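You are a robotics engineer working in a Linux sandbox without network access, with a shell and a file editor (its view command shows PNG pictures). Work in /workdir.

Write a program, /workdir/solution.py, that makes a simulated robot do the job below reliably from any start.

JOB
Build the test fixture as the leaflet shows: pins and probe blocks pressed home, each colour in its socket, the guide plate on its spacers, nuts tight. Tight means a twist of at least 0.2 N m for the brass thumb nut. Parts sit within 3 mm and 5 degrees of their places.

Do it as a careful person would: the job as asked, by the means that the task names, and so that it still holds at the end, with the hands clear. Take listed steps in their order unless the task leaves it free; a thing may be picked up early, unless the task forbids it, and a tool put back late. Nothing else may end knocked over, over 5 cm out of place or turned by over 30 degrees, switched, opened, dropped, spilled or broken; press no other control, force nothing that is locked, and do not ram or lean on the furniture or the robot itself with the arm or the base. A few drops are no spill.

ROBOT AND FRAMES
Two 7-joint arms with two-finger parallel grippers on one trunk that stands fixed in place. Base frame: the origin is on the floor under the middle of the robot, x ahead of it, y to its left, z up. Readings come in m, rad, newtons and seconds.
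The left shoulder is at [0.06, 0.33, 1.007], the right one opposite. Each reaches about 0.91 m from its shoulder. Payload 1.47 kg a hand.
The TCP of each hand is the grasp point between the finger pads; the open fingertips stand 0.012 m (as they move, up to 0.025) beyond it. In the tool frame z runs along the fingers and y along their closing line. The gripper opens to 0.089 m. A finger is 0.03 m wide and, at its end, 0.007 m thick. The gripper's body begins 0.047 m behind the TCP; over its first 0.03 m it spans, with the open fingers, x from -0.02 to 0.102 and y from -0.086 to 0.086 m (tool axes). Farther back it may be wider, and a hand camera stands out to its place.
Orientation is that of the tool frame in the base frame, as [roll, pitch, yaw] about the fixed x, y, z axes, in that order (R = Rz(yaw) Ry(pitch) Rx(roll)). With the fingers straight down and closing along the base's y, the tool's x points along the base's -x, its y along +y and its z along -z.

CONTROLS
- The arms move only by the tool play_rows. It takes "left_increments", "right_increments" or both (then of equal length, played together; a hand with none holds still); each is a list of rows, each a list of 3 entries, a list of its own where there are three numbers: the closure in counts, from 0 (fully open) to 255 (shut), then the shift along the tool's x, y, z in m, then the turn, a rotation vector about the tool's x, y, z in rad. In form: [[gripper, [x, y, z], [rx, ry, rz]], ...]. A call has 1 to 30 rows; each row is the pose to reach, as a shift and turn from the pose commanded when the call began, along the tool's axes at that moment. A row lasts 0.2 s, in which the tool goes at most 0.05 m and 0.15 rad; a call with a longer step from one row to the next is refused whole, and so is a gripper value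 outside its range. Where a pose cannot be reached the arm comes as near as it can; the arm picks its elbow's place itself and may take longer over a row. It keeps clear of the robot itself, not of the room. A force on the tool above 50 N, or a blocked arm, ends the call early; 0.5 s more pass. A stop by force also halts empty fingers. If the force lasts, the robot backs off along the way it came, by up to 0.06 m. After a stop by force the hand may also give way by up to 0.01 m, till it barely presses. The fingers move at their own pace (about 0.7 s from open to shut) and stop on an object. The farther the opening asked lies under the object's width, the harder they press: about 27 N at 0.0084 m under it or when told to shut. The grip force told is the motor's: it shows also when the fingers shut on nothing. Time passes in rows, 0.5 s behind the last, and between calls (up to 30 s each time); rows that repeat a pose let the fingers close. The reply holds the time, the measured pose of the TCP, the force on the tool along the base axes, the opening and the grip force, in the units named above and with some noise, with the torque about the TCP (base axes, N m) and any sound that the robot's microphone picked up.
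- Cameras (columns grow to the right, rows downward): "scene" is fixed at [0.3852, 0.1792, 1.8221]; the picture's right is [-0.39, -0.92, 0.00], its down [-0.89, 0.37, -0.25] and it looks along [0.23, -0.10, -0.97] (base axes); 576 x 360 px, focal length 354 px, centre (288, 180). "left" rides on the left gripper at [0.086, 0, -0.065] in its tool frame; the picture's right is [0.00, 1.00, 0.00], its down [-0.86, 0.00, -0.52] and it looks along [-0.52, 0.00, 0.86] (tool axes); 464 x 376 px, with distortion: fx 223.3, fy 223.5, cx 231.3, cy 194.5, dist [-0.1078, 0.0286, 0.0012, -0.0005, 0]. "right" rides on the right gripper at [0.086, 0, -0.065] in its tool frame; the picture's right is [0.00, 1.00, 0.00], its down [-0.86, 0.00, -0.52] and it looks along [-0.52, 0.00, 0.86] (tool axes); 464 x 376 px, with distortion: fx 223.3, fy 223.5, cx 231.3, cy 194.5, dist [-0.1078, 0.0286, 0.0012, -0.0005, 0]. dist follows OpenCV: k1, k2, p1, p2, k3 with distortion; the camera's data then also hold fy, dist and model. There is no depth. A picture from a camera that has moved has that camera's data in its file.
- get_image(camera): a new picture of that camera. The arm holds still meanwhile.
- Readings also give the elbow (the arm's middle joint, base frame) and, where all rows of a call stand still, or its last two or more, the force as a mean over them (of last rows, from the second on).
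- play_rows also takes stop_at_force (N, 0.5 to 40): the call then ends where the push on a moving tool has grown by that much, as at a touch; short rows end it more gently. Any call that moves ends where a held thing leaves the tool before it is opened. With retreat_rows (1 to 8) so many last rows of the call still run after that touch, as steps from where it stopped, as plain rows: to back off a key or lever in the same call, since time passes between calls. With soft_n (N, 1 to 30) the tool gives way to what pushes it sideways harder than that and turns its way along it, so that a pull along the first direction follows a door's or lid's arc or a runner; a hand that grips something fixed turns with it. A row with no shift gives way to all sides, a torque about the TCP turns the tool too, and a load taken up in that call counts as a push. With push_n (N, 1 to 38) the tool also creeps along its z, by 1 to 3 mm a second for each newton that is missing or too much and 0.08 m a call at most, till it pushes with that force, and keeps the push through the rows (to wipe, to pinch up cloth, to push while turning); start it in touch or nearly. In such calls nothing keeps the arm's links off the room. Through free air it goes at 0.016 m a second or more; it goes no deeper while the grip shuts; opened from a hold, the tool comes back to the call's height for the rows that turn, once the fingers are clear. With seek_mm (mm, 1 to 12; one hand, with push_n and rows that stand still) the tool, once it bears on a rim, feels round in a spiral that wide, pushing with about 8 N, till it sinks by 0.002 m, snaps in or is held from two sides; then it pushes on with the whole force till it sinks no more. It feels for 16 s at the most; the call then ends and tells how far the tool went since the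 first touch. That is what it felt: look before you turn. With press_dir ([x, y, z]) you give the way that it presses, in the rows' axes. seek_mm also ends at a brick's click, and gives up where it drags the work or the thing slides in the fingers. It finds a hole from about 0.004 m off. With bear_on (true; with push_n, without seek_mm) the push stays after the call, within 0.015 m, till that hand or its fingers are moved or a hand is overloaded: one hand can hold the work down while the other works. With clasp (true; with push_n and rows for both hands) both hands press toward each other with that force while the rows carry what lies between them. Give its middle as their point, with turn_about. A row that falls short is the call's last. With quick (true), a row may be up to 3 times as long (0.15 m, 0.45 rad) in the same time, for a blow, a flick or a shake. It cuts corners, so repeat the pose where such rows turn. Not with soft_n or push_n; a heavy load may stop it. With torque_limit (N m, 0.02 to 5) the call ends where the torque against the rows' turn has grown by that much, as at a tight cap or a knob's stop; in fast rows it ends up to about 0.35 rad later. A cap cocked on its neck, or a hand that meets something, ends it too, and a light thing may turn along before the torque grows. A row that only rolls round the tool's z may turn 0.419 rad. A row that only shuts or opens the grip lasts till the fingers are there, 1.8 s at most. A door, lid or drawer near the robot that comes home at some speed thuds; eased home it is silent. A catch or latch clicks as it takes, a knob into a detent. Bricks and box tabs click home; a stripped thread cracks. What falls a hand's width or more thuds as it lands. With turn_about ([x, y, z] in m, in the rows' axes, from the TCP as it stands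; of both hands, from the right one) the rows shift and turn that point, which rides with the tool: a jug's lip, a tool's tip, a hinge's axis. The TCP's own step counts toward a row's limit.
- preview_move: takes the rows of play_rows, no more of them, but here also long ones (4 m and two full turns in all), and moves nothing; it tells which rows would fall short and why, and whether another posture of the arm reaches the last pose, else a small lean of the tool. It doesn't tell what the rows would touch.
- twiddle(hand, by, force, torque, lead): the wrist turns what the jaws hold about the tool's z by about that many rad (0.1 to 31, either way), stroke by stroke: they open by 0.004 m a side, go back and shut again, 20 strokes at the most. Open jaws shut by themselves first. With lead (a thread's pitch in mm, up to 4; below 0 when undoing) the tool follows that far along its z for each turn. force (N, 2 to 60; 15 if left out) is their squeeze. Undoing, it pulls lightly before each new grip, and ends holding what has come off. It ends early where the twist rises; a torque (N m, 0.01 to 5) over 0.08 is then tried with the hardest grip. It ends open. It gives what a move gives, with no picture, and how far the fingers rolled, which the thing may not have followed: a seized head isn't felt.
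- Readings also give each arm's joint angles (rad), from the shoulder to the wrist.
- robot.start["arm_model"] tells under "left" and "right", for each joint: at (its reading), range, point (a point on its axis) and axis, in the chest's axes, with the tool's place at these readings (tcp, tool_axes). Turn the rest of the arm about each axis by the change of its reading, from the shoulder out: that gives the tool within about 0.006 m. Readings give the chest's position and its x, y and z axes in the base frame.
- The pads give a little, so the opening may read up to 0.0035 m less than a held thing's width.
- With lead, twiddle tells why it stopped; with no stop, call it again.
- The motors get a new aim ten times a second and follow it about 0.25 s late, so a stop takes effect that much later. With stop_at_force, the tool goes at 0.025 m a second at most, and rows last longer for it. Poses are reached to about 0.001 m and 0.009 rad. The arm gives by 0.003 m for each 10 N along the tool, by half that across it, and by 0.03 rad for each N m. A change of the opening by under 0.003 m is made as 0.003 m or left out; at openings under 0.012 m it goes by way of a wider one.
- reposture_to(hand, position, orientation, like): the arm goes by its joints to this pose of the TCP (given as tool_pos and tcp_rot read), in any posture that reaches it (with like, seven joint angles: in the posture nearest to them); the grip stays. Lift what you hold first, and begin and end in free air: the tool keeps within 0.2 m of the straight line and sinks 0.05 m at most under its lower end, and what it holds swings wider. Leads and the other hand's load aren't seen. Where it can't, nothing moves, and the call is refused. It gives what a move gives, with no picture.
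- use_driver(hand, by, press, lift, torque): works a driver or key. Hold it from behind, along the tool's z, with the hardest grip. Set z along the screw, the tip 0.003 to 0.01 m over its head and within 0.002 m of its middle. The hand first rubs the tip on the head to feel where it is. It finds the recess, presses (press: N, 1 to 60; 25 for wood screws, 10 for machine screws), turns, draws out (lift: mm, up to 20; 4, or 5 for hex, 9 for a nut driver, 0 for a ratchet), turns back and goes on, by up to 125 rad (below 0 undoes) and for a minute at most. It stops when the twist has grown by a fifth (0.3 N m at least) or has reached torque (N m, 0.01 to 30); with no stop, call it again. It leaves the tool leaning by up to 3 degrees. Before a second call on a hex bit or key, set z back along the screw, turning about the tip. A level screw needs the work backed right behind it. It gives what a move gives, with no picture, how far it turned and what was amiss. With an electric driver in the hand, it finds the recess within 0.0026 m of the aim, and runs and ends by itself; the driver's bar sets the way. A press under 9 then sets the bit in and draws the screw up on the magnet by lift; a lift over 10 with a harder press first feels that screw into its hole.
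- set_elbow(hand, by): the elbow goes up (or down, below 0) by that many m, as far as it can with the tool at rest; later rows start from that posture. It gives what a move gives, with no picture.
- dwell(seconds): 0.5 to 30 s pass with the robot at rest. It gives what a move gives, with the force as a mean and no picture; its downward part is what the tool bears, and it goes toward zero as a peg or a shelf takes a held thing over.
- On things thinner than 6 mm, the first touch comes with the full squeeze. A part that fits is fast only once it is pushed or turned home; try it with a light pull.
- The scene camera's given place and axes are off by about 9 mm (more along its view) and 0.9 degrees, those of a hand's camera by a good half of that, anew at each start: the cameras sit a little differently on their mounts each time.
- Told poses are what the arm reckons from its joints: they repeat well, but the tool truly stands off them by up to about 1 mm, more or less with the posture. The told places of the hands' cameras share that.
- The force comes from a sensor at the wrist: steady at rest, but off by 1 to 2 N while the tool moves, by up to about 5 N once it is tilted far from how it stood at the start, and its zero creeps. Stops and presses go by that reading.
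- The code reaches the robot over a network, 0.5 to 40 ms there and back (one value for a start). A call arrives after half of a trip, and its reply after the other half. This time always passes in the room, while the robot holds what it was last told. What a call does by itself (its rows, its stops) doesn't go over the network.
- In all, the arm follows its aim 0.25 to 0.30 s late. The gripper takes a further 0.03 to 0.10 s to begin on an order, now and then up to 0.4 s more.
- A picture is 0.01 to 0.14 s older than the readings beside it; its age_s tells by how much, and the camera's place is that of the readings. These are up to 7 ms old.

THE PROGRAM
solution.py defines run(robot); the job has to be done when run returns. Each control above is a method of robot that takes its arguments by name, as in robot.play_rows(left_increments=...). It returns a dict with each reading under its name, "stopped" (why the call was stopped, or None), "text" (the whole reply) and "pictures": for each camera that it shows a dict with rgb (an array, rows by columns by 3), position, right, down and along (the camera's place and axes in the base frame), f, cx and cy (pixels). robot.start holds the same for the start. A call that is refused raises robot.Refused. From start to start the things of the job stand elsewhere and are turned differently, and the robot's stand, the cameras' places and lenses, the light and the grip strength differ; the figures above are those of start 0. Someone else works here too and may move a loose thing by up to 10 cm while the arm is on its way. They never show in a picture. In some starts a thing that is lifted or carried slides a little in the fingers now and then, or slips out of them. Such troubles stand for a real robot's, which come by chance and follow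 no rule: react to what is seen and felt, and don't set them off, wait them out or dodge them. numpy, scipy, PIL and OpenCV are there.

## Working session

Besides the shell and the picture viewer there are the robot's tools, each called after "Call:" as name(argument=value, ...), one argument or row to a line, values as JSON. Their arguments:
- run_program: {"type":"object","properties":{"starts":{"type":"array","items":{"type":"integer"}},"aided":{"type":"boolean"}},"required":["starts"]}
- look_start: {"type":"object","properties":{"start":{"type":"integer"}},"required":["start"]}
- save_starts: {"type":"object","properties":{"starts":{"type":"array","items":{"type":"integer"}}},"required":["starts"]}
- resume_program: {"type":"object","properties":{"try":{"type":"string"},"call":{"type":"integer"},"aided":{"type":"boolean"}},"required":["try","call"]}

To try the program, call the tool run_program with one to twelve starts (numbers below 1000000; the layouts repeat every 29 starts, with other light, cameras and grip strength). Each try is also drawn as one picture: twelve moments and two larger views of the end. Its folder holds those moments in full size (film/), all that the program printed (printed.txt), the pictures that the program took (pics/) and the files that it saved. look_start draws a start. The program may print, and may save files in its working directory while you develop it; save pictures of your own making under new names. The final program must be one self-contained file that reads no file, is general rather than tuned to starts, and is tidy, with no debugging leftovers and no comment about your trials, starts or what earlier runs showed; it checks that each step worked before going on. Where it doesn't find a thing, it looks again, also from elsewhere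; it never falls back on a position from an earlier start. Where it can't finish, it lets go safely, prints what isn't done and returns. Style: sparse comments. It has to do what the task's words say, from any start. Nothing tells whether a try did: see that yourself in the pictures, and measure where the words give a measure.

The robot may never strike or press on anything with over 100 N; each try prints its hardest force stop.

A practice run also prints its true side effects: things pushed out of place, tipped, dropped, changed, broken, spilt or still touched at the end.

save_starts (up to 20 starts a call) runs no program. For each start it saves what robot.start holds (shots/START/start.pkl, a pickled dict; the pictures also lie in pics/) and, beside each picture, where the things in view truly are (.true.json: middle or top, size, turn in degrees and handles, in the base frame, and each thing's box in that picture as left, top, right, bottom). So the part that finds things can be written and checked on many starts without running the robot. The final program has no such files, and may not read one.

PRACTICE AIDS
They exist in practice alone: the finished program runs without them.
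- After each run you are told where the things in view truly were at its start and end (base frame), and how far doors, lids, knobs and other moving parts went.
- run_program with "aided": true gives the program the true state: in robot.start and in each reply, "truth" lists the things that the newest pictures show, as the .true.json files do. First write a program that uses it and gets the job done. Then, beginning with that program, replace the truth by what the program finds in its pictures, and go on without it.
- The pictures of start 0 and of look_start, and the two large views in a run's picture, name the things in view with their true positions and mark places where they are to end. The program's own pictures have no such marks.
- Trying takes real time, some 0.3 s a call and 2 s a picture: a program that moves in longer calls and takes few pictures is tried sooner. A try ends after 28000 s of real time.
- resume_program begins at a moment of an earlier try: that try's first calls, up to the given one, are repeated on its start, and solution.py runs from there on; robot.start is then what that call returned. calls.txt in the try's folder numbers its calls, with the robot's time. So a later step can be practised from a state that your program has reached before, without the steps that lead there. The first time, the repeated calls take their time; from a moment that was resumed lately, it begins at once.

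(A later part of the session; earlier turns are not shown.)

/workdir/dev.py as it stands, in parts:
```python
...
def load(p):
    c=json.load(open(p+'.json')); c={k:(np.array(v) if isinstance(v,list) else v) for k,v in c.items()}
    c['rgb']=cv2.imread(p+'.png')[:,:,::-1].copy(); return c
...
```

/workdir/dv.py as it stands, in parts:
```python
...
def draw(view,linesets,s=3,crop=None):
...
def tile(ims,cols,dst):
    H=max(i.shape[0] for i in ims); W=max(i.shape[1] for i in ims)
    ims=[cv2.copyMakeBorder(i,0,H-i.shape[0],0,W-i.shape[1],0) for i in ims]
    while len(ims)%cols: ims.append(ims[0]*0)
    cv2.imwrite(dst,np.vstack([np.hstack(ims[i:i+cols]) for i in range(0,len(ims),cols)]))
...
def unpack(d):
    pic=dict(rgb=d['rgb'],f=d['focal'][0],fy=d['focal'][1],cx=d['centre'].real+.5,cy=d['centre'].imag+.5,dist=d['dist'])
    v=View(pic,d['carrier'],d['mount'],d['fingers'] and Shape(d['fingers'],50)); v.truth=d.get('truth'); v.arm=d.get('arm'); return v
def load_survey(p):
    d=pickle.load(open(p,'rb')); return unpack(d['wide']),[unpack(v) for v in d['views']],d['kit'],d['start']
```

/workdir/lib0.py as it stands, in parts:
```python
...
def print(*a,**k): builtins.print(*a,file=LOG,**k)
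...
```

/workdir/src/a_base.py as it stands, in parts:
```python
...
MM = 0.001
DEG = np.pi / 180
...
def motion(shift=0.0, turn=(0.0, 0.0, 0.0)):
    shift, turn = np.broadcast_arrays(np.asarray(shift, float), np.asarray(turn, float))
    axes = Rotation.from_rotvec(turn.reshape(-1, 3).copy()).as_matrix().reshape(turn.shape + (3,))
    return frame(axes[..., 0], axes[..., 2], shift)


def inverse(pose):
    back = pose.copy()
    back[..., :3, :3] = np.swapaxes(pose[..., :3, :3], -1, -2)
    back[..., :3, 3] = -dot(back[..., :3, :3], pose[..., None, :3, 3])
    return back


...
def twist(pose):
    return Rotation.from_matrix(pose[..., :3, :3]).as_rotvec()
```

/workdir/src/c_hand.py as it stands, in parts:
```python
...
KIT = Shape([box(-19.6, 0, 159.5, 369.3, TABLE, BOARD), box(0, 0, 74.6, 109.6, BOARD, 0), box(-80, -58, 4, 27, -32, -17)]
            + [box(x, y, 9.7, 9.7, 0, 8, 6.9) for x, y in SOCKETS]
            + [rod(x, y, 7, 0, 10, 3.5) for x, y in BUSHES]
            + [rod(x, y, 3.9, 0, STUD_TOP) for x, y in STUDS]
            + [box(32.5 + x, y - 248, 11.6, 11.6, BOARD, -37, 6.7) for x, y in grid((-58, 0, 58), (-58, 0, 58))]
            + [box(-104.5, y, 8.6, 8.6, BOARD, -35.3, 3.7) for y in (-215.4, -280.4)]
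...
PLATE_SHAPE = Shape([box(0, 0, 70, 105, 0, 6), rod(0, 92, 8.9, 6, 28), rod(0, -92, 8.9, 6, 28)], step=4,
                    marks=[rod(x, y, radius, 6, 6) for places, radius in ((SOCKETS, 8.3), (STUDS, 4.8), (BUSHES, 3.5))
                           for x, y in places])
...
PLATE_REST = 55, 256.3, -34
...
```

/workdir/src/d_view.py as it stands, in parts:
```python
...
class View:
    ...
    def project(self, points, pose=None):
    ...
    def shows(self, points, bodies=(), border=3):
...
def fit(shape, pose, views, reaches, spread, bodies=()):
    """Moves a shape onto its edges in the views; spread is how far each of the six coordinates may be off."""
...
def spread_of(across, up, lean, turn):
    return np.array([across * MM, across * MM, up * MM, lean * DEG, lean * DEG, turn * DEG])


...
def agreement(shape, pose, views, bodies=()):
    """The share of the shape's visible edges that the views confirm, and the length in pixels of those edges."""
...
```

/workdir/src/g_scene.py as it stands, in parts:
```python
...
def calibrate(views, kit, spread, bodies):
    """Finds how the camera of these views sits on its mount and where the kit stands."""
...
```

Call:
run_program(
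  starts=[0,1,2,3,4,5,6,7,8,9,10,11],
  aided=true,
)

```text
start 0: the program ran to its end; ended at 76 s after 60 calls; force stops 0; side effects: none; picture: runs/021_start0/film.png
truly, at the start (base frame, m): green guide plate middle [0.75, 0.286, 0.784], turned -90.0 degrees; white spacer middle [0.655, 0.219, 0.774], turned -85.0 degrees; white spacer middle [0.629, 0.18, 0.774], turned -101.0 degrees; white spacer middle [0.499, 0.257, 0.766], turned 84.0 degrees; white spacer middle [0.627, 0.421, 0.766], turned -10.0 degrees; blue probe block middle [0.504, -0.057, 0.761], turned 130.0 degrees; red probe block middle [0.819, 0.095, 0.767], turned 129.0 degrees; blue probe block middle [0.634, -0.229, 0.767], turned -102.0 degrees; yellow probe block middle [0.808, -0.292, 0.767], turned 15.0 degrees; blue probe block middle [0.546, -0.251, 0.767], turned -20.0 degrees; red probe block middle [0.75, -0.327, 0.767], turned -80.0 degrees; red probe block middle [0.57, -0.354, 0.762], turned -75.0 degrees; yellow probe block middle [0.541, 0.019, 0.767], turned -54.0 degrees; yellow probe block middle [0.696, -0.116, 0.767], turned -29.0 degrees; tooling pin middle [0.686, -0.144, 0.765], turned 68.0 degrees; tooling pin middle [0.621, -0.189, 0.765], turned 13.0 degrees
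truly, at the end (base frame, m): green guide plate middle [0.75, 0.286, 0.784], turned -90.0 degrees; white spacer middle [0.655, 0.219, 0.774], turned -85.0 degrees; white spacer middle [0.629, 0.18, 0.774], turned -101.0 degrees; white spacer middle [0.499, 0.257, 0.766], turned 84.0 degrees; white spacer middle [0.627, 0.421, 0.766], turned -10.0 degrees; blue probe block middle [0.504, -0.057, 0.761], turned 130.0 degrees; red probe block middle [0.819, 0.095, 0.767], turned 129.0 degrees; blue probe block middle [0.634, -0.229, 0.767], turned -102.0 degrees; blue probe block middle [0.546, -0.251, 0.767], turned -20.0 degrees; red probe block middle [0.57, -0.354, 0.762], turned -75.0 degrees; yellow probe block middle [0.541, 0.019, 0.767], turned -54.0 degrees; yellow probe block middle [0.696, -0.116, 0.767], turned -29.0 degrees; tooling pin middle [0.686, -0.144, 0.765], turned 68.0 degrees; tooling pin middle [0.621, -0.189, 0.765], turned 13.0 degrees; brass thumb nut middle [0.566, 0.414, 0.758], turned 153.0 degrees; brass thumb nut middle [0.553, 0.139, 0.766], turned -85.0 degrees
kit [0.696 0.032 0.804] calls 60 t 76 real 77

start 1: the program ran to its end; ended at 77 s after 60 calls; force stops 0; side effects: none; picture: runs/021_start1/film.png
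truly, at the start (base frame, m): green guide plate middle [0.7, 0.136, 0.784], turned -90.0 degrees; white spacer middle [0.548, 0.264, 0.766], turned 0.0 degrees; white spacer middle [0.523, 0.11, 0.774], turned 144.0 degrees; white spacer middle [0.52, -0.225, 0.774], turned 43.0 degrees; white spacer middle [0.538, -0.036, 0.774], turned 18.0 degrees; blue probe block middle [0.447, -0.412, 0.76], turned 160.0 degrees; red probe block middle [0.673, -0.48, 0.767], turned 91.0 degrees; blue probe block middle [0.669, -0.266, 0.767], turned -38.0 degrees; yellow probe block middle [0.577, -0.387, 0.767], turned 28.0 degrees; blue probe block middle [0.671, -0.332, 0.767], turned -179.0 degrees; red probe block middle [0.446, -0.274, 0.759], turned 147.0 degrees; red probe block middle [0.576, -0.503, 0.759], turned 10.0 degrees; yellow probe block middle [0.576, -0.428, 0.767], turned 151.0 degrees; yellow probe block middle [0.469, -0.159, 0.767], turned 179.0 degrees; tooling pin middle [0.745, -0.469, 0.765], turned 165.0 degrees; tooling pin middle [0.756, -0.243, 0.765], turned 142.0 degrees
truly, at the end (base frame, m): green guide plate middle [0.7, 0.136, 0.784], turned -90.0 degrees; white spacer middle [0.548, 0.264, 0.766], turned 0.0 degrees; white spacer middle [0.523, 0.11, 0.774], turned 144.0 degrees; white spacer middle [0.52, -0.225, 0.774], turned 43.0 degrees; white spacer middle [0.538, -0.036, 0.774], turned 18.0 degrees; blue probe block middle [0.447, -0.412, 0.76], turned 160.0 degrees; blue probe block middle [0.669, -0.266, 0.767], turned -38.0 degrees; yellow probe block middle [0.577, -0.387, 0.767], turned 28.0 degrees; blue probe block middle [0.671, -0.332, 0.767], turned -179.0 degrees; red probe block middle [0.446, -0.274, 0.759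], turned 147.0 degrees; yellow probe block middle [0.576, -0.428, 0.767], turned 151.0 degrees; yellow probe block middle [0.469, -0.159, 0.767], turned 179.0 degrees; tooling pin middle [0.756, -0.243, 0.765], turned 142.0 degrees; brass thumb nut middle [0.519, 0.174, 0.766], turned -26.0 degrees; brass thumb nut middle [0.446, 0.085, 0.762], turned 98.0 degrees; brass thumb nut middle [0.45, -0.045, 0.758], turned -130.0 degrees
kit [ 0.644 -0.124  0.804] calls 60 t 77 real 80

start 2: the program ran to its end; ended at 73 s after 59 calls; force stops 0; side effects: none; picture: runs/021_start2/film.png
truly, at the start (base frame, m): green guide plate middle [0.75, 0.286, 0.784], turned -90.0 degrees; white spacer middle [0.645, 0.394, 0.774], turned -109.0 degrees; white spacer middle [0.588, 0.06, 0.774], turned 89.0 degrees; white spacer middle [0.587, 0.142, 0.774], turned -132.0 degrees; white spacer middle [0.565, 0.332, 0.774], turned 100.0 degrees; blue probe block middle [0.64, -0.265, 0.767], turned 42.0 degrees; red probe block middle [0.631, -0.158, 0.767], turned -14.0 degrees; blue probe block middle [0.554, -0.312, 0.767], turned 30.0 degrees; yellow probe block middle [0.579, -0.151, 0.767], turned -70.0 degrees; blue probe block middle [0.647, -0.325, 0.767], turned -56.0 degrees; red probe block middle [0.84, -0.141, 0.766], turned 5.0 degrees; red probe block middle [0.665, -0.183, 0.767], turned -164.0 degrees; yellow probe block middle [0.575, -0.072, 0.767], turned -11.0 degrees; yellow probe block middle [0.579, -0.22, 0.767], turned -175.0 degrees; tooling pin middle [0.816, -0.22, 0.765], turned -39.0 degrees; tooling pin middle [0.534, -0.028, 0.765], turned -1.0 degrees
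truly, at the end (base frame, m): green guide plate middle [0.75, 0.286, 0.784], turned -90.0 degrees; white spacer middle [0.645, 0.394, 0.774], turned -109.0 degrees; white spacer middle [0.588, 0.06, 0.774], turned 89.0 degrees; white spacer middle [0.587, 0.142, 0.774], turned -132.0 degrees; white spacer middle [0.565, 0.332, 0.774], turned 100.0 degrees; blue probe block middle [0.64, -0.265, 0.767], turned 42.0 degrees; red probe block middle [0.631, -0.158, 0.767], turned -14.0 degrees; yellow probe block middle [0.579, -0.151, 0.767], turned -70.0 degrees; blue probe block middle [0.647, -0.325, 0.767], turned -56.0 degrees; red probe block middle [0.84, -0.141, 0.766], turned 5.0 degrees; red probe block middle [0.665, -0.183, 0.767], turned -164.0 degrees; yellow probe block middle [0.575, -0.072, 0.767], turned -11.0 degrees; yellow probe block middle [0.579, -0.22, 0.767], turned -175.0 degrees; tooling pin middle [0.816, -0.22, 0.765], turned -39.0 degrees; tooling pin middle [0.534, -0.028, 0.765], turned -1.0 degrees; brass thumb nut middle [0.581, 0.421, 0.758], turned -28.0 degrees
kit [0.696 0.036 0.804] calls 59 t 73 real 76

start 3: the program ran to its end; ended at 77 s after 60 calls; force stops 0; side effects: none; picture: runs/021_start3/film.png
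truly, at the start (base frame, m): green guide plate middle [0.65, 0.186, 0.784], turned -90.0 degrees; white spacer middle [0.421, 0.296, 0.774], turned -85.0 degrees; white spacer middle [0.719, 0.044, 0.774], turned -126.0 degrees; white spacer middle [0.446, 0.257, 0.774], turned -14.0 degrees; white spacer middle [0.444, 0.099, 0.774], turned 179.0 degrees; blue probe block middle [0.479, -0.053, 0.767], turned -2.0 degrees; red probe block middle [0.49, -0.246, 0.767], turned 110.0 degrees; blue probe block middle [0.73, -0.208, 0.767], turned -102.0 degrees; yellow probe block middle [0.553, 0.077, 0.767], turned 77.0 degrees; blue probe block middle [0.397, -0.189, 0.762], turned 176.0 degrees; red probe block middle [0.501, -0.417, 0.767], turned 111.0 degrees; red probe block middle [0.694, -0.238, 0.767], turned -14.0 degrees; yellow probe block middle [0.724, -0.295, 0.767], turned 130.0 degrees; yellow probe block middle [0.756, -0.402, 0.759], turned -40.0 degrees; tooling pin middle [0.389, -0.223, 0.757], turned -6.0 degrees; tooling pin middle [0.555, -0.439, 0.765], turned 79.0 degrees
truly, at the end (base frame, m): green guide plate middle [0.65, 0.186, 0.784], turned -90.0 degrees; white spacer middle [0.421, 0.296, 0.774], turned -85.0 degrees; white spacer middle [0.719, 0.044, 0.774], turned -126.0 degrees; white spacer middle [0.446, 0.257, 0.774], turned -14.0 degrees; white spacer middle [0.444, 0.099, 0.774], turned 179.0 degrees; blue probe block middle [0.479, -0.053, 0.767], turned -2.0 degrees; red probe block middle [0.49, -0.246, 0.767], turned 110.0 degrees; blue probe block middle [0.73, -0.208, 0.767], turned -102.0 degrees; yellow probe block middle [0.553, 0.077, 0.767], turned 77.0 degrees; blue probe block middle [0.397, -0.189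, 0.762], turned 176.0 degrees; red probe block middle [0.694, -0.238, 0.767], turned -14.0 degrees; yellow probe block middle [0.724, -0.295, 0.767], turned 130.0 degrees; yellow probe block middle [0.756, -0.402, 0.759], turned -40.0 degrees; tooling pin middle [0.389, -0.223, 0.757], turned -6.0 degrees; tooling pin middle [0.555, -0.439, 0.765], turned 79.0 degrees; brass thumb nut middle [0.399, -0.024, 0.758], turned 11.0 degrees
kit [ 0.588 -0.068  0.804] calls 60 t 77 real 77

start 4: the program ran to its end; ended at 76 s after 60 calls; force stops 0; side effects: none; picture: runs/021_start4/film.png
truly, at the start (base frame, m): green guide plate middle [0.6, 0.186, 0.784], turned -90.0 degrees; white spacer middle [0.43, 0.186, 0.774], turned -78.0 degrees; white spacer middle [0.46, 0.321, 0.766], turned -111.0 degrees; white spacer middle [0.657, -0.027, 0.774], turned -34.0 degrees; white spacer middle [0.423, 0.271, 0.774], turned -126.0 degrees; blue probe block middle [0.373, -0.138, 0.767], turned 133.0 degrees; red probe block middle [0.631, -0.422, 0.767], turned 142.0 degrees; blue probe block middle [0.549, -0.433, 0.767], turned -140.0 degrees; yellow probe block middle [0.671, -0.236, 0.767], turned -36.0 degrees; blue probe block middle [0.589, -0.423, 0.767], turned 37.0 degrees; red probe block middle [0.422, -0.272, 0.767], turned 60.0 degrees; red probe block middle [0.61, -0.265, 0.767], turned 95.0 degrees; yellow probe block middle [0.401, -0.212, 0.767], turned -135.0 degrees; yellow probe block middle [0.667, -0.277, 0.767], turned 60.0 degrees; tooling pin middle [0.486, -0.304, 0.765], turned 159.0 degrees; tooling pin middle [0.552, -0.226, 0.765], turned 66.0 degrees
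truly, at the end (base frame, m): green guide plate middle [0.6, 0.186, 0.784], turned -90.0 degrees; white spacer middle [0.43, 0.186, 0.774], turned -78.0 degrees; white spacer middle [0.46, 0.321, 0.766], turned -111.0 degrees; white spacer middle [0.657, -0.027, 0.774], turned -34.0 degrees; white spacer middle [0.423, 0.271, 0.774], turned -126.0 degrees; blue probe block middle [0.373, -0.138, 0.767], turned 133.0 degrees; yellow probe block middle [0.671, -0.236, 0.767], turned -36.0 degrees; red probe block middle [0.422, -0.272, 0.767], turned 60.0 degrees; red probe block middle [0.61, -0.265, 0.767], turned 95.0 degrees; yellow probe block middle [0.401, -0.212, 0.767], turned -135.0 degrees; yellow probe block middle [0.667, -0.277, 0.767], turned 60.0 degrees; tooling pin middle [0.552, -0.226, 0.765], turned 66.0 degrees; brass thumb nut middle [0.402, 0.014, 0.766], turned 133.0 degrees; brass thumb nut middle [0.357, 0.261, 0.761], turned 72.0 degrees; brass thumb nut middle [0.354, 0.089, 0.759], turned 43.0 degrees; brass thumb nut middle [0.472, -0.23, 0.766], turned -70.0 degrees
kit [ 0.544 -0.072  0.804] calls 60 t 76 real 76

start 5: the program ran to its end; ended at 76 s after 60 calls; force stops 0; side effects: none; picture: runs/021_start5/film.png
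truly, at the start (base frame, m): green guide plate middle [0.6, 0.086, 0.784], turned -90.0 degrees; white spacer middle [0.459, 0.211, 0.766], turned 150.0 degrees; white spacer middle [0.461, 0.064, 0.774], turned 178.0 degrees; white spacer middle [0.374, 0.079, 0.774], turned -61.0 degrees; white spacer middle [0.353, 0.212, 0.766], turned 145.0 degrees; blue probe block middle [0.689, -0.381, 0.767], turned 0.0 degrees; red probe block middle [0.426, -0.211, 0.767], turned 122.0 degrees; blue probe block middle [0.585, -0.455, 0.767], turned -4.0 degrees; yellow probe block middle [0.659, -0.117, 0.767], turned 122.0 degrees; blue probe block middle [0.405, -0.357, 0.767], turned -1.0 degrees; red probe block middle [0.524, -0.528, 0.767], turned -152.0 degrees; red probe block middle [0.664, -0.333, 0.767], turned 105.0 degrees; yellow probe block middle [0.651, -0.223, 0.767], turned -28.0 degrees; yellow probe block middle [0.404, -0.462, 0.767], turned 103.0 degrees; tooling pin middle [0.447, -0.306, 0.765], turned 134.0 degrees; tooling pin middle [0.486, -0.351, 0.765], turned 119.0 degrees
truly, at the end (base frame, m): green guide plate middle [0.6, 0.086, 0.784], turned -90.0 degrees; white spacer middle [0.459, 0.211, 0.766], turned 150.0 degrees; white spacer middle [0.461, 0.064, 0.774], turned 178.0 degrees; white spacer middle [0.374, 0.079, 0.774], turned -61.0 degrees; white spacer middle [0.353, 0.212, 0.766], turned 145.0 degrees; blue probe block middle [0.689, -0.381, 0.767], turned 0.0 degrees; red probe block middle [0.426, -0.211, 0.767], turned 122.0 degrees; blue probe block middle [0.585, -0.455, 0.767], turned -4.0 degrees; yellow probe block middle [0.659, -0.117, 0.767], turned 122.0 degrees; blue probe block middle [0.405, -0.357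, 0.767], turned -1.0 degrees; red probe block middle [0.664, -0.333, 0.767], turned 105.0 degrees; yellow probe block middle [0.651, -0.223, 0.767], turned -28.0 degrees; yellow probe block middle [0.404, -0.462, 0.767], turned 103.0 degrees; tooling pin middle [0.447, -0.306, 0.765], turned 134.0 degrees; brass thumb nut middle [0.403, 0.219, 0.758], turned 114.0 degrees; brass thumb nut middle [0.42, -0.106, 0.766], turned 15.0 degrees
kit [ 0.54  -0.164  0.804] calls 60 t 76 real 75

start 6: the program ran to its end; ended at 76 s after 60 calls; force stops 0; side effects: none; picture: runs/021_start6/film.png
truly, at the start (base frame, m): green guide plate middle [0.7, 0.186, 0.784], turned -90.0 degrees; white spacer middle [0.499, -0.055, 0.774], turned 48.0 degrees; white spacer middle [0.537, 0.187, 0.774], turned 94.0 degrees; white spacer middle [0.444, 0.031, 0.766], turned 139.0 degrees; white spacer middle [0.549, -0.209, 0.774], turned -109.0 degrees; blue probe block middle [0.765, -0.163, 0.767], turned -49.0 degrees; red probe block middle [0.48, -0.103, 0.767], turned -114.0 degrees; blue probe block middle [0.64, -0.463, 0.759], turned -104.0 degrees; yellow probe block middle [0.697, -0.41, 0.767], turned -46.0 degrees; blue probe block middle [0.577, -0.34, 0.767], turned -77.0 degrees; red probe block middle [0.773, -0.429, 0.767], turned -89.0 degrees; red probe block middle [0.45, -0.376, 0.762], turned 149.0 degrees; yellow probe block middle [0.801, -0.093, 0.759], turned 5.0 degrees; yellow probe block middle [0.713, -0.369, 0.767], turned -111.0 degrees; tooling pin middle [0.638, -0.315, 0.765], turned -180.0 degrees; tooling pin middle [0.748, -0.068, 0.765], turned 107.0 degrees
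truly, at the end (base frame, m): green guide plate middle [0.7, 0.186, 0.784], turned -90.0 degrees; white spacer middle [0.499, -0.055, 0.774], turned 48.0 degrees; white spacer middle [0.537, 0.187, 0.774], turned 94.0 degrees; white spacer middle [0.444, 0.031, 0.766], turned 139.0 degrees; white spacer middle [0.549, -0.209, 0.774], turned -109.0 degrees; blue probe block middle [0.765, -0.163, 0.767], turned -49.0 degrees; red probe block middle [0.48, -0.103, 0.767], turned -114.0 degrees; blue probe block middle [0.64, -0.463, 0.759], turned -104.0 degrees; yellow probe block middle [0.697, -0.41, 0.767], turned -46.0 degrees; blue probe block middle [0.577, -0.34, 0.767], turned -77.0 degrees; red probe block middle [0.773, -0.429, 0.767], turned -89.0 degrees; red probe block middle [0.45, -0.376, 0.762], turned 149.0 degrees; yellow probe block middle [0.801, -0.093, 0.759], turned 5.0 degrees; yellow probe block middle [0.713, -0.369, 0.767], turned -111.0 degrees; tooling pin middle [0.638, -0.315, 0.765], turned -180.0 degrees; tooling pin middle [0.748, -0.068, 0.765], turned 107.0 degrees
kit [ 0.644 -0.072  0.804] calls 60 t 76 real 80

start 7: the program ran to its end; ended at 74 s after 60 calls; force stops 0; side effects: none; picture: runs/021_start7/film.png
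truly, at the start (base frame, m): green guide plate middle [0.75, 0.186, 0.784], turned -90.0 degrees; white spacer middle [0.601, 0.243, 0.774], turned 27.0 degrees; white spacer middle [0.593, 0.2, 0.774], turned 8.0 degrees; white spacer middle [0.584, -0.083, 0.774], turned -166.0 degrees; white spacer middle [0.526, 0.081, 0.774], turned -61.0 degrees; blue probe block middle [0.815, -0.337, 0.767], turned 51.0 degrees; red probe block middle [0.731, -0.458, 0.759], turned 48.0 degrees; blue probe block middle [0.621, -0.266, 0.767], turned -165.0 degrees; yellow probe block middle [0.494, -0.026, 0.759], turned 174.0 degrees; blue probe block middle [0.636, -0.412, 0.767], turned -64.0 degrees; red probe block middle [0.819, -0.295, 0.767], turned 58.0 degrees; red probe block middle [0.776, -0.41, 0.767], turned -18.0 degrees; yellow probe block middle [0.57, -0.365, 0.767], turned 82.0 degrees; yellow probe block middle [0.612, -0.211, 0.767], turned -118.0 degrees; tooling pin middle [0.825, -0.084, 0.765], turned -173.0 degrees; tooling pin middle [0.81, -0.395, 0.765], turned 101.0 degrees
truly, at the end (base frame, m): green guide plate middle [0.75, 0.186, 0.784], turned -90.0 degrees; white spacer middle [0.601, 0.243, 0.774], turned 27.0 degrees; white spacer middle [0.593, 0.2, 0.774], turned 8.0 degrees; white spacer middle [0.584, -0.083, 0.774], turned -166.0 degrees; white spacer middle [0.526, 0.081, 0.774], turned -61.0 degrees; red probe block middle [0.731, -0.458, 0.759], turned 48.0 degrees; blue probe block middle [0.621, -0.266, 0.767], turned -165.0 degrees; yellow probe block middle [0.494, -0.026, 0.759], turned 174.0 degrees; red probe block middle [0.819, -0.295, 0.767], turned 58.0 degrees; red probe block middle [0.776, -0.41, 0.767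], turned -18.0 degrees; yellow probe block middle [0.612, -0.211, 0.767], turned -118.0 degrees; tooling pin middle [0.825, -0.084, 0.765], turned -173.0 degrees; tooling pin middle [0.81, -0.395, 0.765], turned 101.0 degrees; brass thumb nut middle [0.572, 0.016, 0.766], turned -130.0 degrees; brass thumb nut middle [0.5, 0.141, 0.758], turned 166.0 degrees; brass thumb nut middle [0.65, 0.118, 0.766], turned -115.0 degrees
kit [ 0.7   -0.064  0.804] calls 60 t 74 real 74

start 8: the program ran to its end; ended at 78 s after 60 calls; force stops 0; side effects: none; picture: runs/021_start8/film.png
truly, at the start (base frame, m): green guide plate middle [0.6, 0.136, 0.784], turned -90.0 degrees; white spacer middle [0.428, 0.146, 0.774], turned -54.0 degrees; white spacer middle [0.372, 0.265, 0.766], turned -35.0 degrees; white spacer middle [0.462, 0.268, 0.766], turned -173.0 degrees; white spacer middle [0.402, -0.07, 0.774], turned 77.0 degrees; blue probe block middle [0.665, -0.462, 0.767], turned -144.0 degrees; red probe block middle [0.597, -0.279, 0.767], turned -68.0 degrees; blue probe block middle [0.406, -0.45, 0.767], turned 68.0 degrees; yellow probe block middle [0.396, -0.392, 0.767], turned 38.0 degrees; blue probe block middle [0.453, -0.289, 0.767], turned 162.0 degrees; red probe block middle [0.482, -0.455, 0.767], turned -91.0 degrees; red probe block middle [0.354, -0.408, 0.761], turned -173.0 degrees; yellow probe block middle [0.495, -0.273, 0.767], turned -72.0 degrees; yellow probe block middle [0.419, -0.152, 0.767], turned 176.0 degrees; tooling pin middle [0.478, -0.336, 0.765], turned 130.0 degrees; tooling pin middle [0.473, -0.494, 0.765], turned 17.0 degrees
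truly, at the end (base frame, m): green guide plate middle [0.6, 0.136, 0.784], turned -90.0 degrees; white spacer middle [0.428, 0.146, 0.774], turned -54.0 degrees; white spacer middle [0.372, 0.265, 0.766], turned -35.0 degrees; white spacer middle [0.462, 0.268, 0.766], turned -173.0 degrees; white spacer middle [0.402, -0.07, 0.774], turned 77.0 degrees; red probe block middle [0.597, -0.279, 0.767], turned -68.0 degrees; blue probe block middle [0.453, -0.289, 0.767], turned 162.0 degrees; yellow probe block middle [0.495, -0.273, 0.767], turned -72.0 degrees; yellow probe block middle [0.419, -0.152, 0.767], turned 176.0 degrees; brass thumb nut middle [0.351, 0.104, 0.762], turned 173.0 degrees; brass thumb nut middle [0.349, 0.184, 0.758], turned -83.0 degrees; brass thumb nut middle [0.357, -0.136, 0.762], turned -131.0 degrees; brass thumb nut middle [0.674, -0.157, 0.766], turned -98.0 degrees; fixture leaflet middle [0.872, -0.013, 0.883], turned -108.0 degrees; fixture base middle [0.541, -0.12, 0.807], turned -90.0 degrees; fixture kitting board middle [0.525, -0.12, 0.76], turned -90.0 degrees
kit [ 0.548 -0.116  0.804] calls 60 t 78 real 77

start 9: the program ran to its end; ended at 77 s after 60 calls; force stops 0; side effects: none; picture: runs/021_start9/film.png
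truly, at the start (base frame, m): green guide plate middle [0.65, 0.236, 0.784], turned -90.0 degrees; white spacer middle [0.543, 0.243, 0.774], turned 37.0 degrees; white spacer middle [0.463, 0.244, 0.774], turned 4.0 degrees; white spacer middle [0.437, 0.277, 0.774], turned 2.0 degrees; white spacer middle [0.396, 0.108, 0.766], turned -110.0 degrees; blue probe block middle [0.728, -0.178, 0.767], turned 7.0 degrees; red probe block middle [0.522, -0.278, 0.767], turned -53.0 degrees; blue probe block middle [0.414, -0.25, 0.767], turned 158.0 degrees; yellow probe block middle [0.441, -0.196, 0.767], turned -132.0 degrees; blue probe block middle [0.397, -0.314, 0.759], turned 180.0 degrees; red probe block middle [0.602, -0.17, 0.767], turned 158.0 degrees; red probe block middle [0.568, -0.369, 0.767], turned 29.0 degrees; yellow probe block middle [0.404, 0.022, 0.759], turned 105.0 degrees; yellow probe block middle [0.65, -0.172, 0.767], turned -173.0 degrees; tooling pin middle [0.613, -0.402, 0.76], turned -95.0 degrees; tooling pin middle [0.671, -0.33, 0.769], turned 179.0 degrees
truly, at the end (base frame, m): green guide plate middle [0.65, 0.236, 0.784], turned -90.0 degrees; white spacer middle [0.543, 0.243, 0.774], turned 37.0 degrees; white spacer middle [0.463, 0.244, 0.774], turned 4.0 degrees; white spacer middle [0.437, 0.277, 0.774], turned 2.0 degrees; white spacer middle [0.396, 0.108, 0.766], turned -110.0 degrees; blue probe block middle [0.728, -0.178, 0.767], turned 7.0 degrees; red probe block middle [0.522, -0.278, 0.767], turned -53.0 degrees; blue probe block middle [0.414, -0.25, 0.767], turned 158.0 degrees; yellow probe block middle [0.441, -0.196, 0.767], turned -132.0 degrees; red probe block middle [0.602, -0.17, 0.767],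 turned 158.0 degrees; red probe block middle [0.568, -0.369, 0.767], turned 29.0 degrees; yellow probe block middle [0.404, 0.022, 0.759], turned 105.0 degrees; yellow probe block middle [0.65, -0.172, 0.767], turned -173.0 degrees; tooling pin middle [0.613, -0.402, 0.76], turned -95.0 degrees; tooling pin middle [0.671, -0.33, 0.769], turned 179.0 degrees; brass thumb nut middle [0.476, 0.099, 0.766], turned -2.0 degrees
kit [ 0.596 -0.016  0.804] calls 60 t 76 real 80

start 10: the program ran to its end; ended at 74 s after 60 calls; force stops 0; side effects: none; picture: runs/021_start10/film.png
truly, at the start (base frame, m): green guide plate middle [0.65, 0.236, 0.784], turned -90.0 degrees; white spacer middle [0.509, 0.122, 0.774], turned 78.0 degrees; white spacer middle [0.42, 0.091, 0.774], turned 27.0 degrees; white spacer middle [0.425, 0.302, 0.774], turned -135.0 degrees; white spacer middle [0.462, -0.176, 0.774], turned -148.0 degrees; blue probe block middle [0.734, -0.273, 0.767], turned 172.0 degrees; red probe block middle [0.584, -0.401, 0.761], turned -25.0 degrees; blue probe block middle [0.634, -0.37, 0.767], turned 128.0 degrees; yellow probe block middle [0.405, -0.214, 0.761], turned -178.0 degrees; blue probe block middle [0.73, -0.135, 0.767], turned -3.0 degrees; red probe block middle [0.716, -0.335, 0.767], turned -74.0 degrees; red probe block middle [0.452, -0.33, 0.767], turned 175.0 degrees; yellow probe block middle [0.394, 0.0, 0.759], turned -164.0 degrees; yellow probe block middle [0.405, -0.1, 0.763], turned -154.0 degrees; tooling pin middle [0.465, -0.111, 0.765], turned 81.0 degrees; tooling pin middle [0.523, -0.166, 0.765], turned 74.0 degrees
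truly, at the end (base frame, m): green guide plate middle [0.65, 0.236, 0.784], turned -90.0 degrees; white spacer middle [0.509, 0.122, 0.774], turned 78.0 degrees; white spacer middle [0.42, 0.091, 0.774], turned 27.0 degrees; white spacer middle [0.425, 0.302, 0.774], turned -135.0 degrees; white spacer middle [0.462, -0.176, 0.774], turned -148.0 degrees; blue probe block middle [0.734, -0.273, 0.767], turned 172.0 degrees; red probe block middle [0.584, -0.401, 0.761], turned -25.0 degrees; blue probe block middle [0.634, -0.37, 0.767], turned 128.0 degrees; yellow probe block middle [0.405, -0.214, 0.761], turned -178.0 degrees; blue probe block middle [0.73, -0.135, 0.767], turned -3.0 degrees; red probe block middle [0.716, -0.335, 0.767], turned -74.0 degrees; yellow probe block middle [0.394, 0.0, 0.759], turned -164.0 degrees; yellow probe block middle [0.405, -0.1, 0.763], turned -154.0 degrees; tooling pin middle [0.465, -0.111, 0.765], turned 81.0 degrees; tooling pin middle [0.523, -0.166, 0.765], turned 74.0 degrees; brass thumb nut middle [0.468, 0.345, 0.766], turned 149.0 degrees
kit [ 0.596 -0.02   0.804] calls 60 t 74 real 73

start 11: the program ran to its end; ended at 77 s after 60 calls; force stops 0; side effects: none; picture: runs/021_start11/film.png
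truly, at the start (base frame, m): green guide plate middle [0.75, 0.136, 0.784], turned -90.0 degrees; white spacer middle [0.563, -0.035, 0.774], turned -110.0 degrees; white spacer middle [0.537, 0.118, 0.774], turned -134.0 degrees; white spacer middle [0.535, -0.126, 0.774], turned -110.0 degrees; white spacer middle [0.657, 0.097, 0.774], turned -90.0 degrees; blue probe block middle [0.801, -0.009, 0.767], turned 40.0 degrees; red probe block middle [0.599, -0.354, 0.767], turned 178.0 degrees; blue probe block middle [0.628, -0.274, 0.767], turned -94.0 degrees; yellow probe block middle [0.794, -0.255, 0.767], turned 162.0 degrees; blue probe block middle [0.64, -0.483, 0.767], turned 151.0 degrees; red probe block middle [0.82, -0.127, 0.767], turned 136.0 degrees; red probe block middle [0.785, -0.339, 0.767], turned -137.0 degrees; yellow probe block middle [0.724, -0.272, 0.767], turned -175.0 degrees; yellow probe block middle [0.522, -0.316, 0.767], turned -18.0 degrees; tooling pin middle [0.677, -0.269, 0.765], turned 64.0 degrees; tooling pin middle [0.562, -0.46, 0.765], turned 114.0 degrees
truly, at the end (base frame, m): green guide plate middle [0.75, 0.136, 0.784], turned -90.0 degrees; white spacer middle [0.563, -0.035, 0.774], turned -110.0 degrees; white spacer middle [0.537, 0.118, 0.774], turned -134.0 degrees; white spacer middle [0.535, -0.126, 0.774], turned -110.0 degrees; white spacer middle [0.657, 0.097, 0.774], turned -90.0 degrees; blue probe block middle [0.801, -0.009, 0.767], turned 40.0 degrees; red probe block middle [0.599, -0.354, 0.767], turned 178.0 degrees; blue probe block middle [0.628, -0.274, 0.767], turned -94.0 degrees; yellow probe block middle [0.794, -0.255, 0.767], turned 162.0 degrees; blue probe block middle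 [0.64, -0.483, 0.767], turned 151.0 degrees; red probe block middle [0.82, -0.127, 0.767], turned 136.0 degrees; red probe block middle [0.785, -0.339, 0.767], turned -137.0 degrees; yellow probe block middle [0.724, -0.272, 0.767], turned -175.0 degrees; yellow probe block middle [0.522, -0.316, 0.767], turned -18.0 degrees; tooling pin middle [0.677, -0.269, 0.765], turned 64.0 degrees; tooling pin middle [0.562, -0.46, 0.765], turned 114.0 degrees
kit [ 0.692 -0.116  0.804] calls 60 t 77 real 82
```

```bash
cd /workdir && cat > s6.py <<'E'
from dv import *
import sys
def truth_of(wide,views):
    out=[]
    for t in [t for v in [wide]+views for t in (v.truth or [])]:
        if not any(o['name']==t['name'] and np.linalg.norm(np.subtract(o['centre'],t['centre']))<.004 for o in out): out.append(t)
    return out
for n in range(12):
    wide,views,kit,st=load_survey(f'runs/021_start{n}/survey.pkl'); tr=truth_of(wide,views)
    F=np.r_[np.array([t for t in tr if 'plate' in t['name']][0]['centre'][:2])-[.055,.2563],.804]
    t0=time.time(); res=[]
    for arm in('left','right'):
        vs=[v for v in views if v.arm==arm]; m0=vs[0].mount
        B=[(PLATE_SHAPE,kit@motion(np.array(PLATE_REST)*MM))]
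        k=calibrate(vs,kit,spread_of(20,8,.1,4),B); dm=inverse(m0)@vs[0].mount
        res.append(k)
        d=np.array([(fit(KIT,k,[v],(2,1),spread_of(1,.6,.001,.001),B)-k)[:3,3] for v in vs])
        print(n,arm[0],(k[:3,3]-F)*1e3,twist(k)/DEG,dm[:3,3]*1e3,twist(dm)/DEG,'ag',np.round([agreement(KIT,k,[v],B)[0] for v in vs],1).min(),'reg',np.abs(d).max(0)*1e3)
    print('   ',len(tr),sum('nut' in t['name'] for t in tr),round(time.time()-t0,1),[ (t['size'],t['tilt']) for t in tr if 'leaflet' in t['name']])
E
python3 s6.py
```

```text
0 l [-0.55  0.49  3.52] [-0.04  0.19 -0.09] [-0.58 -2.87  1.29] [-0.38  0.81 -0.1 ] ag 0.7 reg [0.53 0.41 0.53]
0 r [ 0.5  -0.95  3.67] [-0.03  0.09 -0.58] [ 3.53  1.84 -7.51] [-0.01  0.56 -0.16] ag 0.5 reg [0.44 0.63 0.7 ]
    16 0 7.2 []
1 l [-0.09  0.28 -1.23] [-0.05  0.17 -0.  ] [-1.98  2.32  5.69] [0.31 0.23 0.17] ag 0.7 reg [0.13 0.35 0.52]
1 r [ 1.57  0.05 -0.13] [-0.12 -0.02 -0.06] [ 0.07 -0.08  2.74] [0.05 0.03 0.17] ag 0.5 reg [0.34 0.4  0.54]
    16 0 6.9 []
2 l [-0.44  0.06  0.5 ] [ 0.    0.3  -0.07] [  3.28  -2.14 -11.68] [-0.14 -0.16  0.04] ag 0.7 reg [0.18 0.5  0.59]
2 r [-0.    0.25 -0.71] [ 0.01  0.14 -0.07] [-0.67 -3.17 -1.38] [0.41 0.57 0.62] ag 0.7 reg [0.21 0.36 0.28]
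    16 0 6.9 []
3 l [-1.07  0.83 -1.72] [0.04 0.31 0.05] [-3.7  -2.67 -0.58] [-0.66 -0.23 -0.44] ag 0.7 reg [0.55 0.3  0.26]
3 r [-0.54  0.05 -0.43] [-0.03  0.29 -0.1 ] [6.46 1.35 3.23] [ 0.07  0.37 -0.29] ag 0.7 reg [0.24 0.5  0.48]
    16 0 6.1 []
4 l [-0.08  0.14  0.06] [-0.02  0.22 -0.04] [ 2.32  2.99 -2.51] [ 0.15 -0.87 -0.36] ag 0.7 reg [0.12 0.53 0.34]
4 r [-0.27  1.3  -0.37] [-0.09  0.11  0.04] [  2.37  -0.71 -10.65] [0.17 0.12 0.05] ag 0.6 reg [0.37 0.36 0.51]
    16 0 5.4 []
5 l [-0.45  1.55  3.67] [-0.02  0.26 -0.03] [ 2.59 -1.2  -7.67] [-0.01 -1.28 -0.06] ag 0.6 reg [0.29 0.4  0.37]
5 r [ 0.93  0.39 -0.48] [ 0.03 -0.08 -0.17] [-2.81 -4.3   5.11] [-0.55  0.05  0.25] ag 0.8 reg [0.39 0.43 2.25]
    16 0 5.3 []
6 l [-0.51  0.04 -1.15] [-0.01  0.26 -0.03] [-0.36  4.75 -1.25] [ 0.33  0.12 -0.18] ag 0.7 reg [0.38 0.79 0.5 ]
6 r [-0.13  0.01 -0.72] [ 0.    0.12 -0.1 ] [ 3.98 -3.3   4.71] [ 0.15 -0.03 -0.39] ag 0.5 reg [0.18 0.38 0.26]
    16 0 5.3 []
7 l [0.23 1.29 0.44] [-0.04  0.21  0.09] [ 2.34 -2.05 -0.49] [0.02 0.17 0.28] ag 0.7 reg [0.52 0.59 0.32]
7 r [-0.02  0.01 -0.21] [-0.05  0.2  -0.08] [-1.86  2.74 -3.93] [0.33 0.17 0.06] ag 0.7 reg [0.37 0.54 0.69]
    16 0 5.3 []
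8 l [-0.4   0.97 -4.39] [ 0.11 -0.05  0.43] [-0.05 -3.15  8.42] [0.52 0.12 0.99] ag 0.5 reg [0.94 0.38 0.81]
8 r [-0.28  0.75 -5.02] [ 0.03 -0.05  0.49] [-2.37  1.84 10.81] [-0.1   0.12  0.47] ag 0.3 reg [0.53 0.56 0.95]
    16 0 5.2 []
9 l [ 0.14  1.17 -3.52] [-0.02  0.27  0.1 ] [ 0.77 -1.93 -0.54] [-0.18 -0.13 -0.06] ag 0.7 reg [0.16 0.31 0.29]
9 r [-0.07  0.45 -0.75] [0.   0.06 0.01] [ 1.79 -1.78  4.37] [ 0.26 -0.04 -0.12] ag 0.8 reg [0.25 0.27 0.22]
    16 0 5.3 []
10 l [ 0.52 -0.23 -3.56] [-0.05  0.1  -0.04] [2.18 1.58 7.18] [ 0.63 -0.33  0.21] ag 0.6 reg [0.24 0.64 0.45]
10 r [-0.41  0.99 -0.85] [-0.05  0.12  0.01] [-7.06  2.45  1.34] [-0.42  0.39 -0.2 ] ag 0.2 reg [0.27 0.63 0.66]
    16 0 5.3 []
11 l [0.15 1.48 0.07] [-0.02  0.15  0.11] [-2.31 -2.35 -0.55] [ 0.19 -0.18 -0.42] ag 0.7 reg [0.4  0.57 0.46]
11 r [ 1.39  0.65 -0.6 ] [-0.06  0.07  0.03] [ 0.79 -1.34 -0.3 ] [ 0.13 -0.48 -0.38] ag 0.7 reg [0.23 0.46 0.97]
    16 0 5.2 []
```

```bash
cd /workdir && cat >> dv.py <<'E'
def truth_of(wide,views):
    out=[]
    for t in [t for v in [wide]+views for t in (v.truth or [])]:
        if not any(o['name']==t['name'] and np.linalg.norm(np.subtract(o['centre'],t['centre']))<.004 for o in out): out.append(t)
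    return out
def dataset(n):
    d=pickle.load(open(f'/workdir/data/{n}.pkl','rb')); return unpack(d['wide']),[unpack(v) for v in d['views']],d['kit'],d['truth'],d['start']
E
mkdir -p data; cat > s7.py <<'E'
from dv import *
import re
for n in range(12):
    d=pickle.load(open(f'runs/021_start{n}/survey.pkl','rb'))
    wide,views,kit,st=load_survey(f'runs/021_start{n}/survey.pkl'); tr=truth_of(wide,views)
    F=np.r_[np.array([t for t in tr if 'plate' in t['name']][0]['centre'][:2])-[.055,.256],.804]; K=motion(F)
    B=[(PLATE_SHAPE,K@motion(np.array(PLATE_REST)*MM))]
    for arm in('left','right'):
        vs=[v for v in views if v.arm==arm]
        for _ in range(2): k=calibrate(vs,K,spread_of(2,.002,.1,.1),B)
        for v in vs:
            k2=fit(KIT,k,[v],(2,1),spread_of(1,.6,.001,.001),B); v.carrier=K@inverse(k2)@v.carrier
        print(n,arm,(k[:3,3]-F)*1e3,twist(k)/DEG,np.round([agreement(KIT,K,[v],B)[0] for v in vs],1))
    calibrate([wide],K,spread_of(.01,.01,.001,.001),B)
    for v,e in zip([wide]+views,[d['wide']]+d['views']): e['carrier']=v.carrier; e['mount']=v.mount
    d['kit']=K; d['truth']=tr
    pickle.dump(d,open(f'data/{n}.pkl','wb'))
print(views[3].truth[:3], len(views[3].truth))
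E
python3 s7.py
```

```text
0 left [-0.54  0.14  0.  ] [-0.04  0.21 -0.04] [0.8 0.8 0.8 0.7 0.8 0.8 0.7 0.8]
0 right [ 0.23 -0.58 -0.  ] [-0.06  0.1  -0.1 ] [0.8 0.8 0.8 0.8 0.8 0.8 0.8 0.8 0.8 0.9]
1 left [-0.11  0.01 -0.  ] [-0.05  0.17  0.  ] [0.8 0.8 0.8 0.8 0.8 0.9 0.7 0.8]
1 right [ 1.55 -0.26 -0.  ] [-0.12 -0.02 -0.06] [0.7 0.7 0.8 0.8 0.7 0.8 0.7 0.7 0.5 0.8]
2 left [-0.43 -0.26  0.  ] [ 0.01  0.31 -0.07] [0.7 0.7 0.8 0.8 0.8 0.7 0.7 0.8]
2 right [-0.03 -0.12 -0.  ] [ 0.05  0.13 -0.08] [0.7 0.7 0.8 0.8 0.8 0.7 0.7 0.7 0.8 0.8]
3 left [-1.11  0.55 -0.  ] [0.05 0.3  0.03] [0.7 0.7 0.7 0.8 0.7 0.8 0.8 0.7]
3 right [-0.6 -0.3 -0. ] [-0.02  0.28 -0.1 ] [0.8 0.8 0.8 0.8 0.8 0.8 0.8 0.8 0.8 0.7]
4 left [-0.08 -0.16  0.  ] [-0.02  0.22 -0.04] [0.7 0.8 0.8 0.8 0.8 0.9 0.8 0.8]
4 right [-0.32  0.96 -0.  ] [-0.08  0.11  0.04] [0.8 0.8 0.8 0.8 0.8 0.8 0.8 0.8 0.5 0.8]
5 left [-0.41  1.16  0.  ] [0.02 0.24 0.01] [0.7 0.7 0.8 0.8 0.7 0.8 0.7 0.7]
5 right [ 0.9   0.11 -0.  ] [ 0.01 -0.1  -0.17] [0.8 0.8 0.8 0.8 0.8 0.8 0.8 0.8 0.8 0.8]
6 left [-0.51 -0.26 -0.  ] [-0.01  0.25 -0.04] [0.7 0.7 0.8 0.8 0.8 0.8 0.7 0.7]
6 right [-0.23 -0.36 -0.  ] [ 0.02  0.09 -0.1 ] [0.8 0.7 0.8 0.8 0.8 0.8 0.8 0.8 0.6 0.9]
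7 left [0.22 0.94 0.  ] [-0.04  0.22  0.09] [0.7 0.7 0.8 0.8 0.8 0.8 0.8 0.8]
7 right [-0.05 -0.31 -0.  ] [-0.04  0.19 -0.08] [0.8 0.7 0.8 0.8 0.8 0.8 0.8 0.8 0.8 0.8]
8 left [0.1  0.01 0.  ] [-0.08  0.21 -0.02] [0.8 0.8 0.8 0.8 0.8 0.9 0.8 0.8]
8 right [-0.1 -0.4 -0. ] [-0.02  0.1  -0.17] [0.7 0.7 0.7 0.7 0.7 0.7 0.7 0.7 0.8 0.1]
9 left [ 0.13  0.86 -0.  ] [-0.02  0.26  0.08] [0.7 0.7 0.8 0.8 0.8 0.9 0.7 0.8]
9 right [-0.15  0.24 -0.  ] [0.04 0.04 0.02] [0.8 0.8 0.8 0.8 0.8 0.8 0.8 0.8 0.8 0.9]
10 left [ 0.49 -0.6  -0.  ] [-0.05  0.1  -0.04] [0.7 0.7 0.8 0.8 0.7 0.7 0.7 0.7]
10 right [-0.47  0.63 -0.  ] [-0.02  0.11  0.01] [0.8 0.7 0.8 0.8 0.8 0.8 0.8 0.8 0.8 0.5]
11 left [0.15 1.17 0.  ] [-0.02  0.15  0.11] [0.7 0.7 0.8 0.7 0.8 0.8 0.8 0.8]
11 right [ 1.31  0.29 -0.  ] [-0.05  0.07  0.02] [0.7 0.7 0.8 0.8 0.8 0.8 0.8 0.7 0.5 0.7]
[{'name': 'green guide plate', 'centre': [0.75, 0.136, 0.784], 'size': [0.21, 0.14, 0.029], 'yaw': -90.0, 'tilt': 0, 'foot_top_z': [0.77, 0.799]}, {'name': 'white spacer', 'centre': [0.563, -0.035, 0.774], 'size': [0.017, 0.017, 0.032], 'yaw': -110.0, 'tilt': 0, 'foot_top_z': [0.758, 0.79]}, {'name': 'white spacer', 'centre': [0.537, 0.118, 0.774], 'size': [0.017, 0.017, 0.032], 'yaw': -134.0, 'tilt': 0, 'foot_top_z': [0.758, 0.79]}] 16
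```

```bash
cd /workdir && cat > s8.py <<'E'
from dv import *
ims=[]
for n in (1,3,5,8,9,10):
    wide,views,K,tr,st=dataset(n)
    for t in [t for t in tr if 'plate' not in t['name']][::1]:
        if 'block' in t['name'] and t['tilt']==90 and np.random.rand()<.75: continue
        if 'spacer' in t['name'] and np.random.rand()<.6: continue
        c=np.array(t['centre']); vs=sorted([v for v in views if v.shows(c[None]+[0,0,.005],[(KIT,K)],25)[0]],key=lambda v:np.linalg.norm(v.eye-c))
        for v in (vs+vs)[:3]:
            p=v.project(c); im=draw(v,[],2,(p.real-28,p.imag-28,p.real+28,p.imag+28))[:112,:112].copy(); ims.append(im)
        cv2.putText(ims[-3],f'{n} {t["tilt"]} n{len(vs)}',(2,10),0,.35,(0,0,255),1)
tile(ims,15,'v/a.png')
E
python3 s8.py
```

```text
(no output)
```

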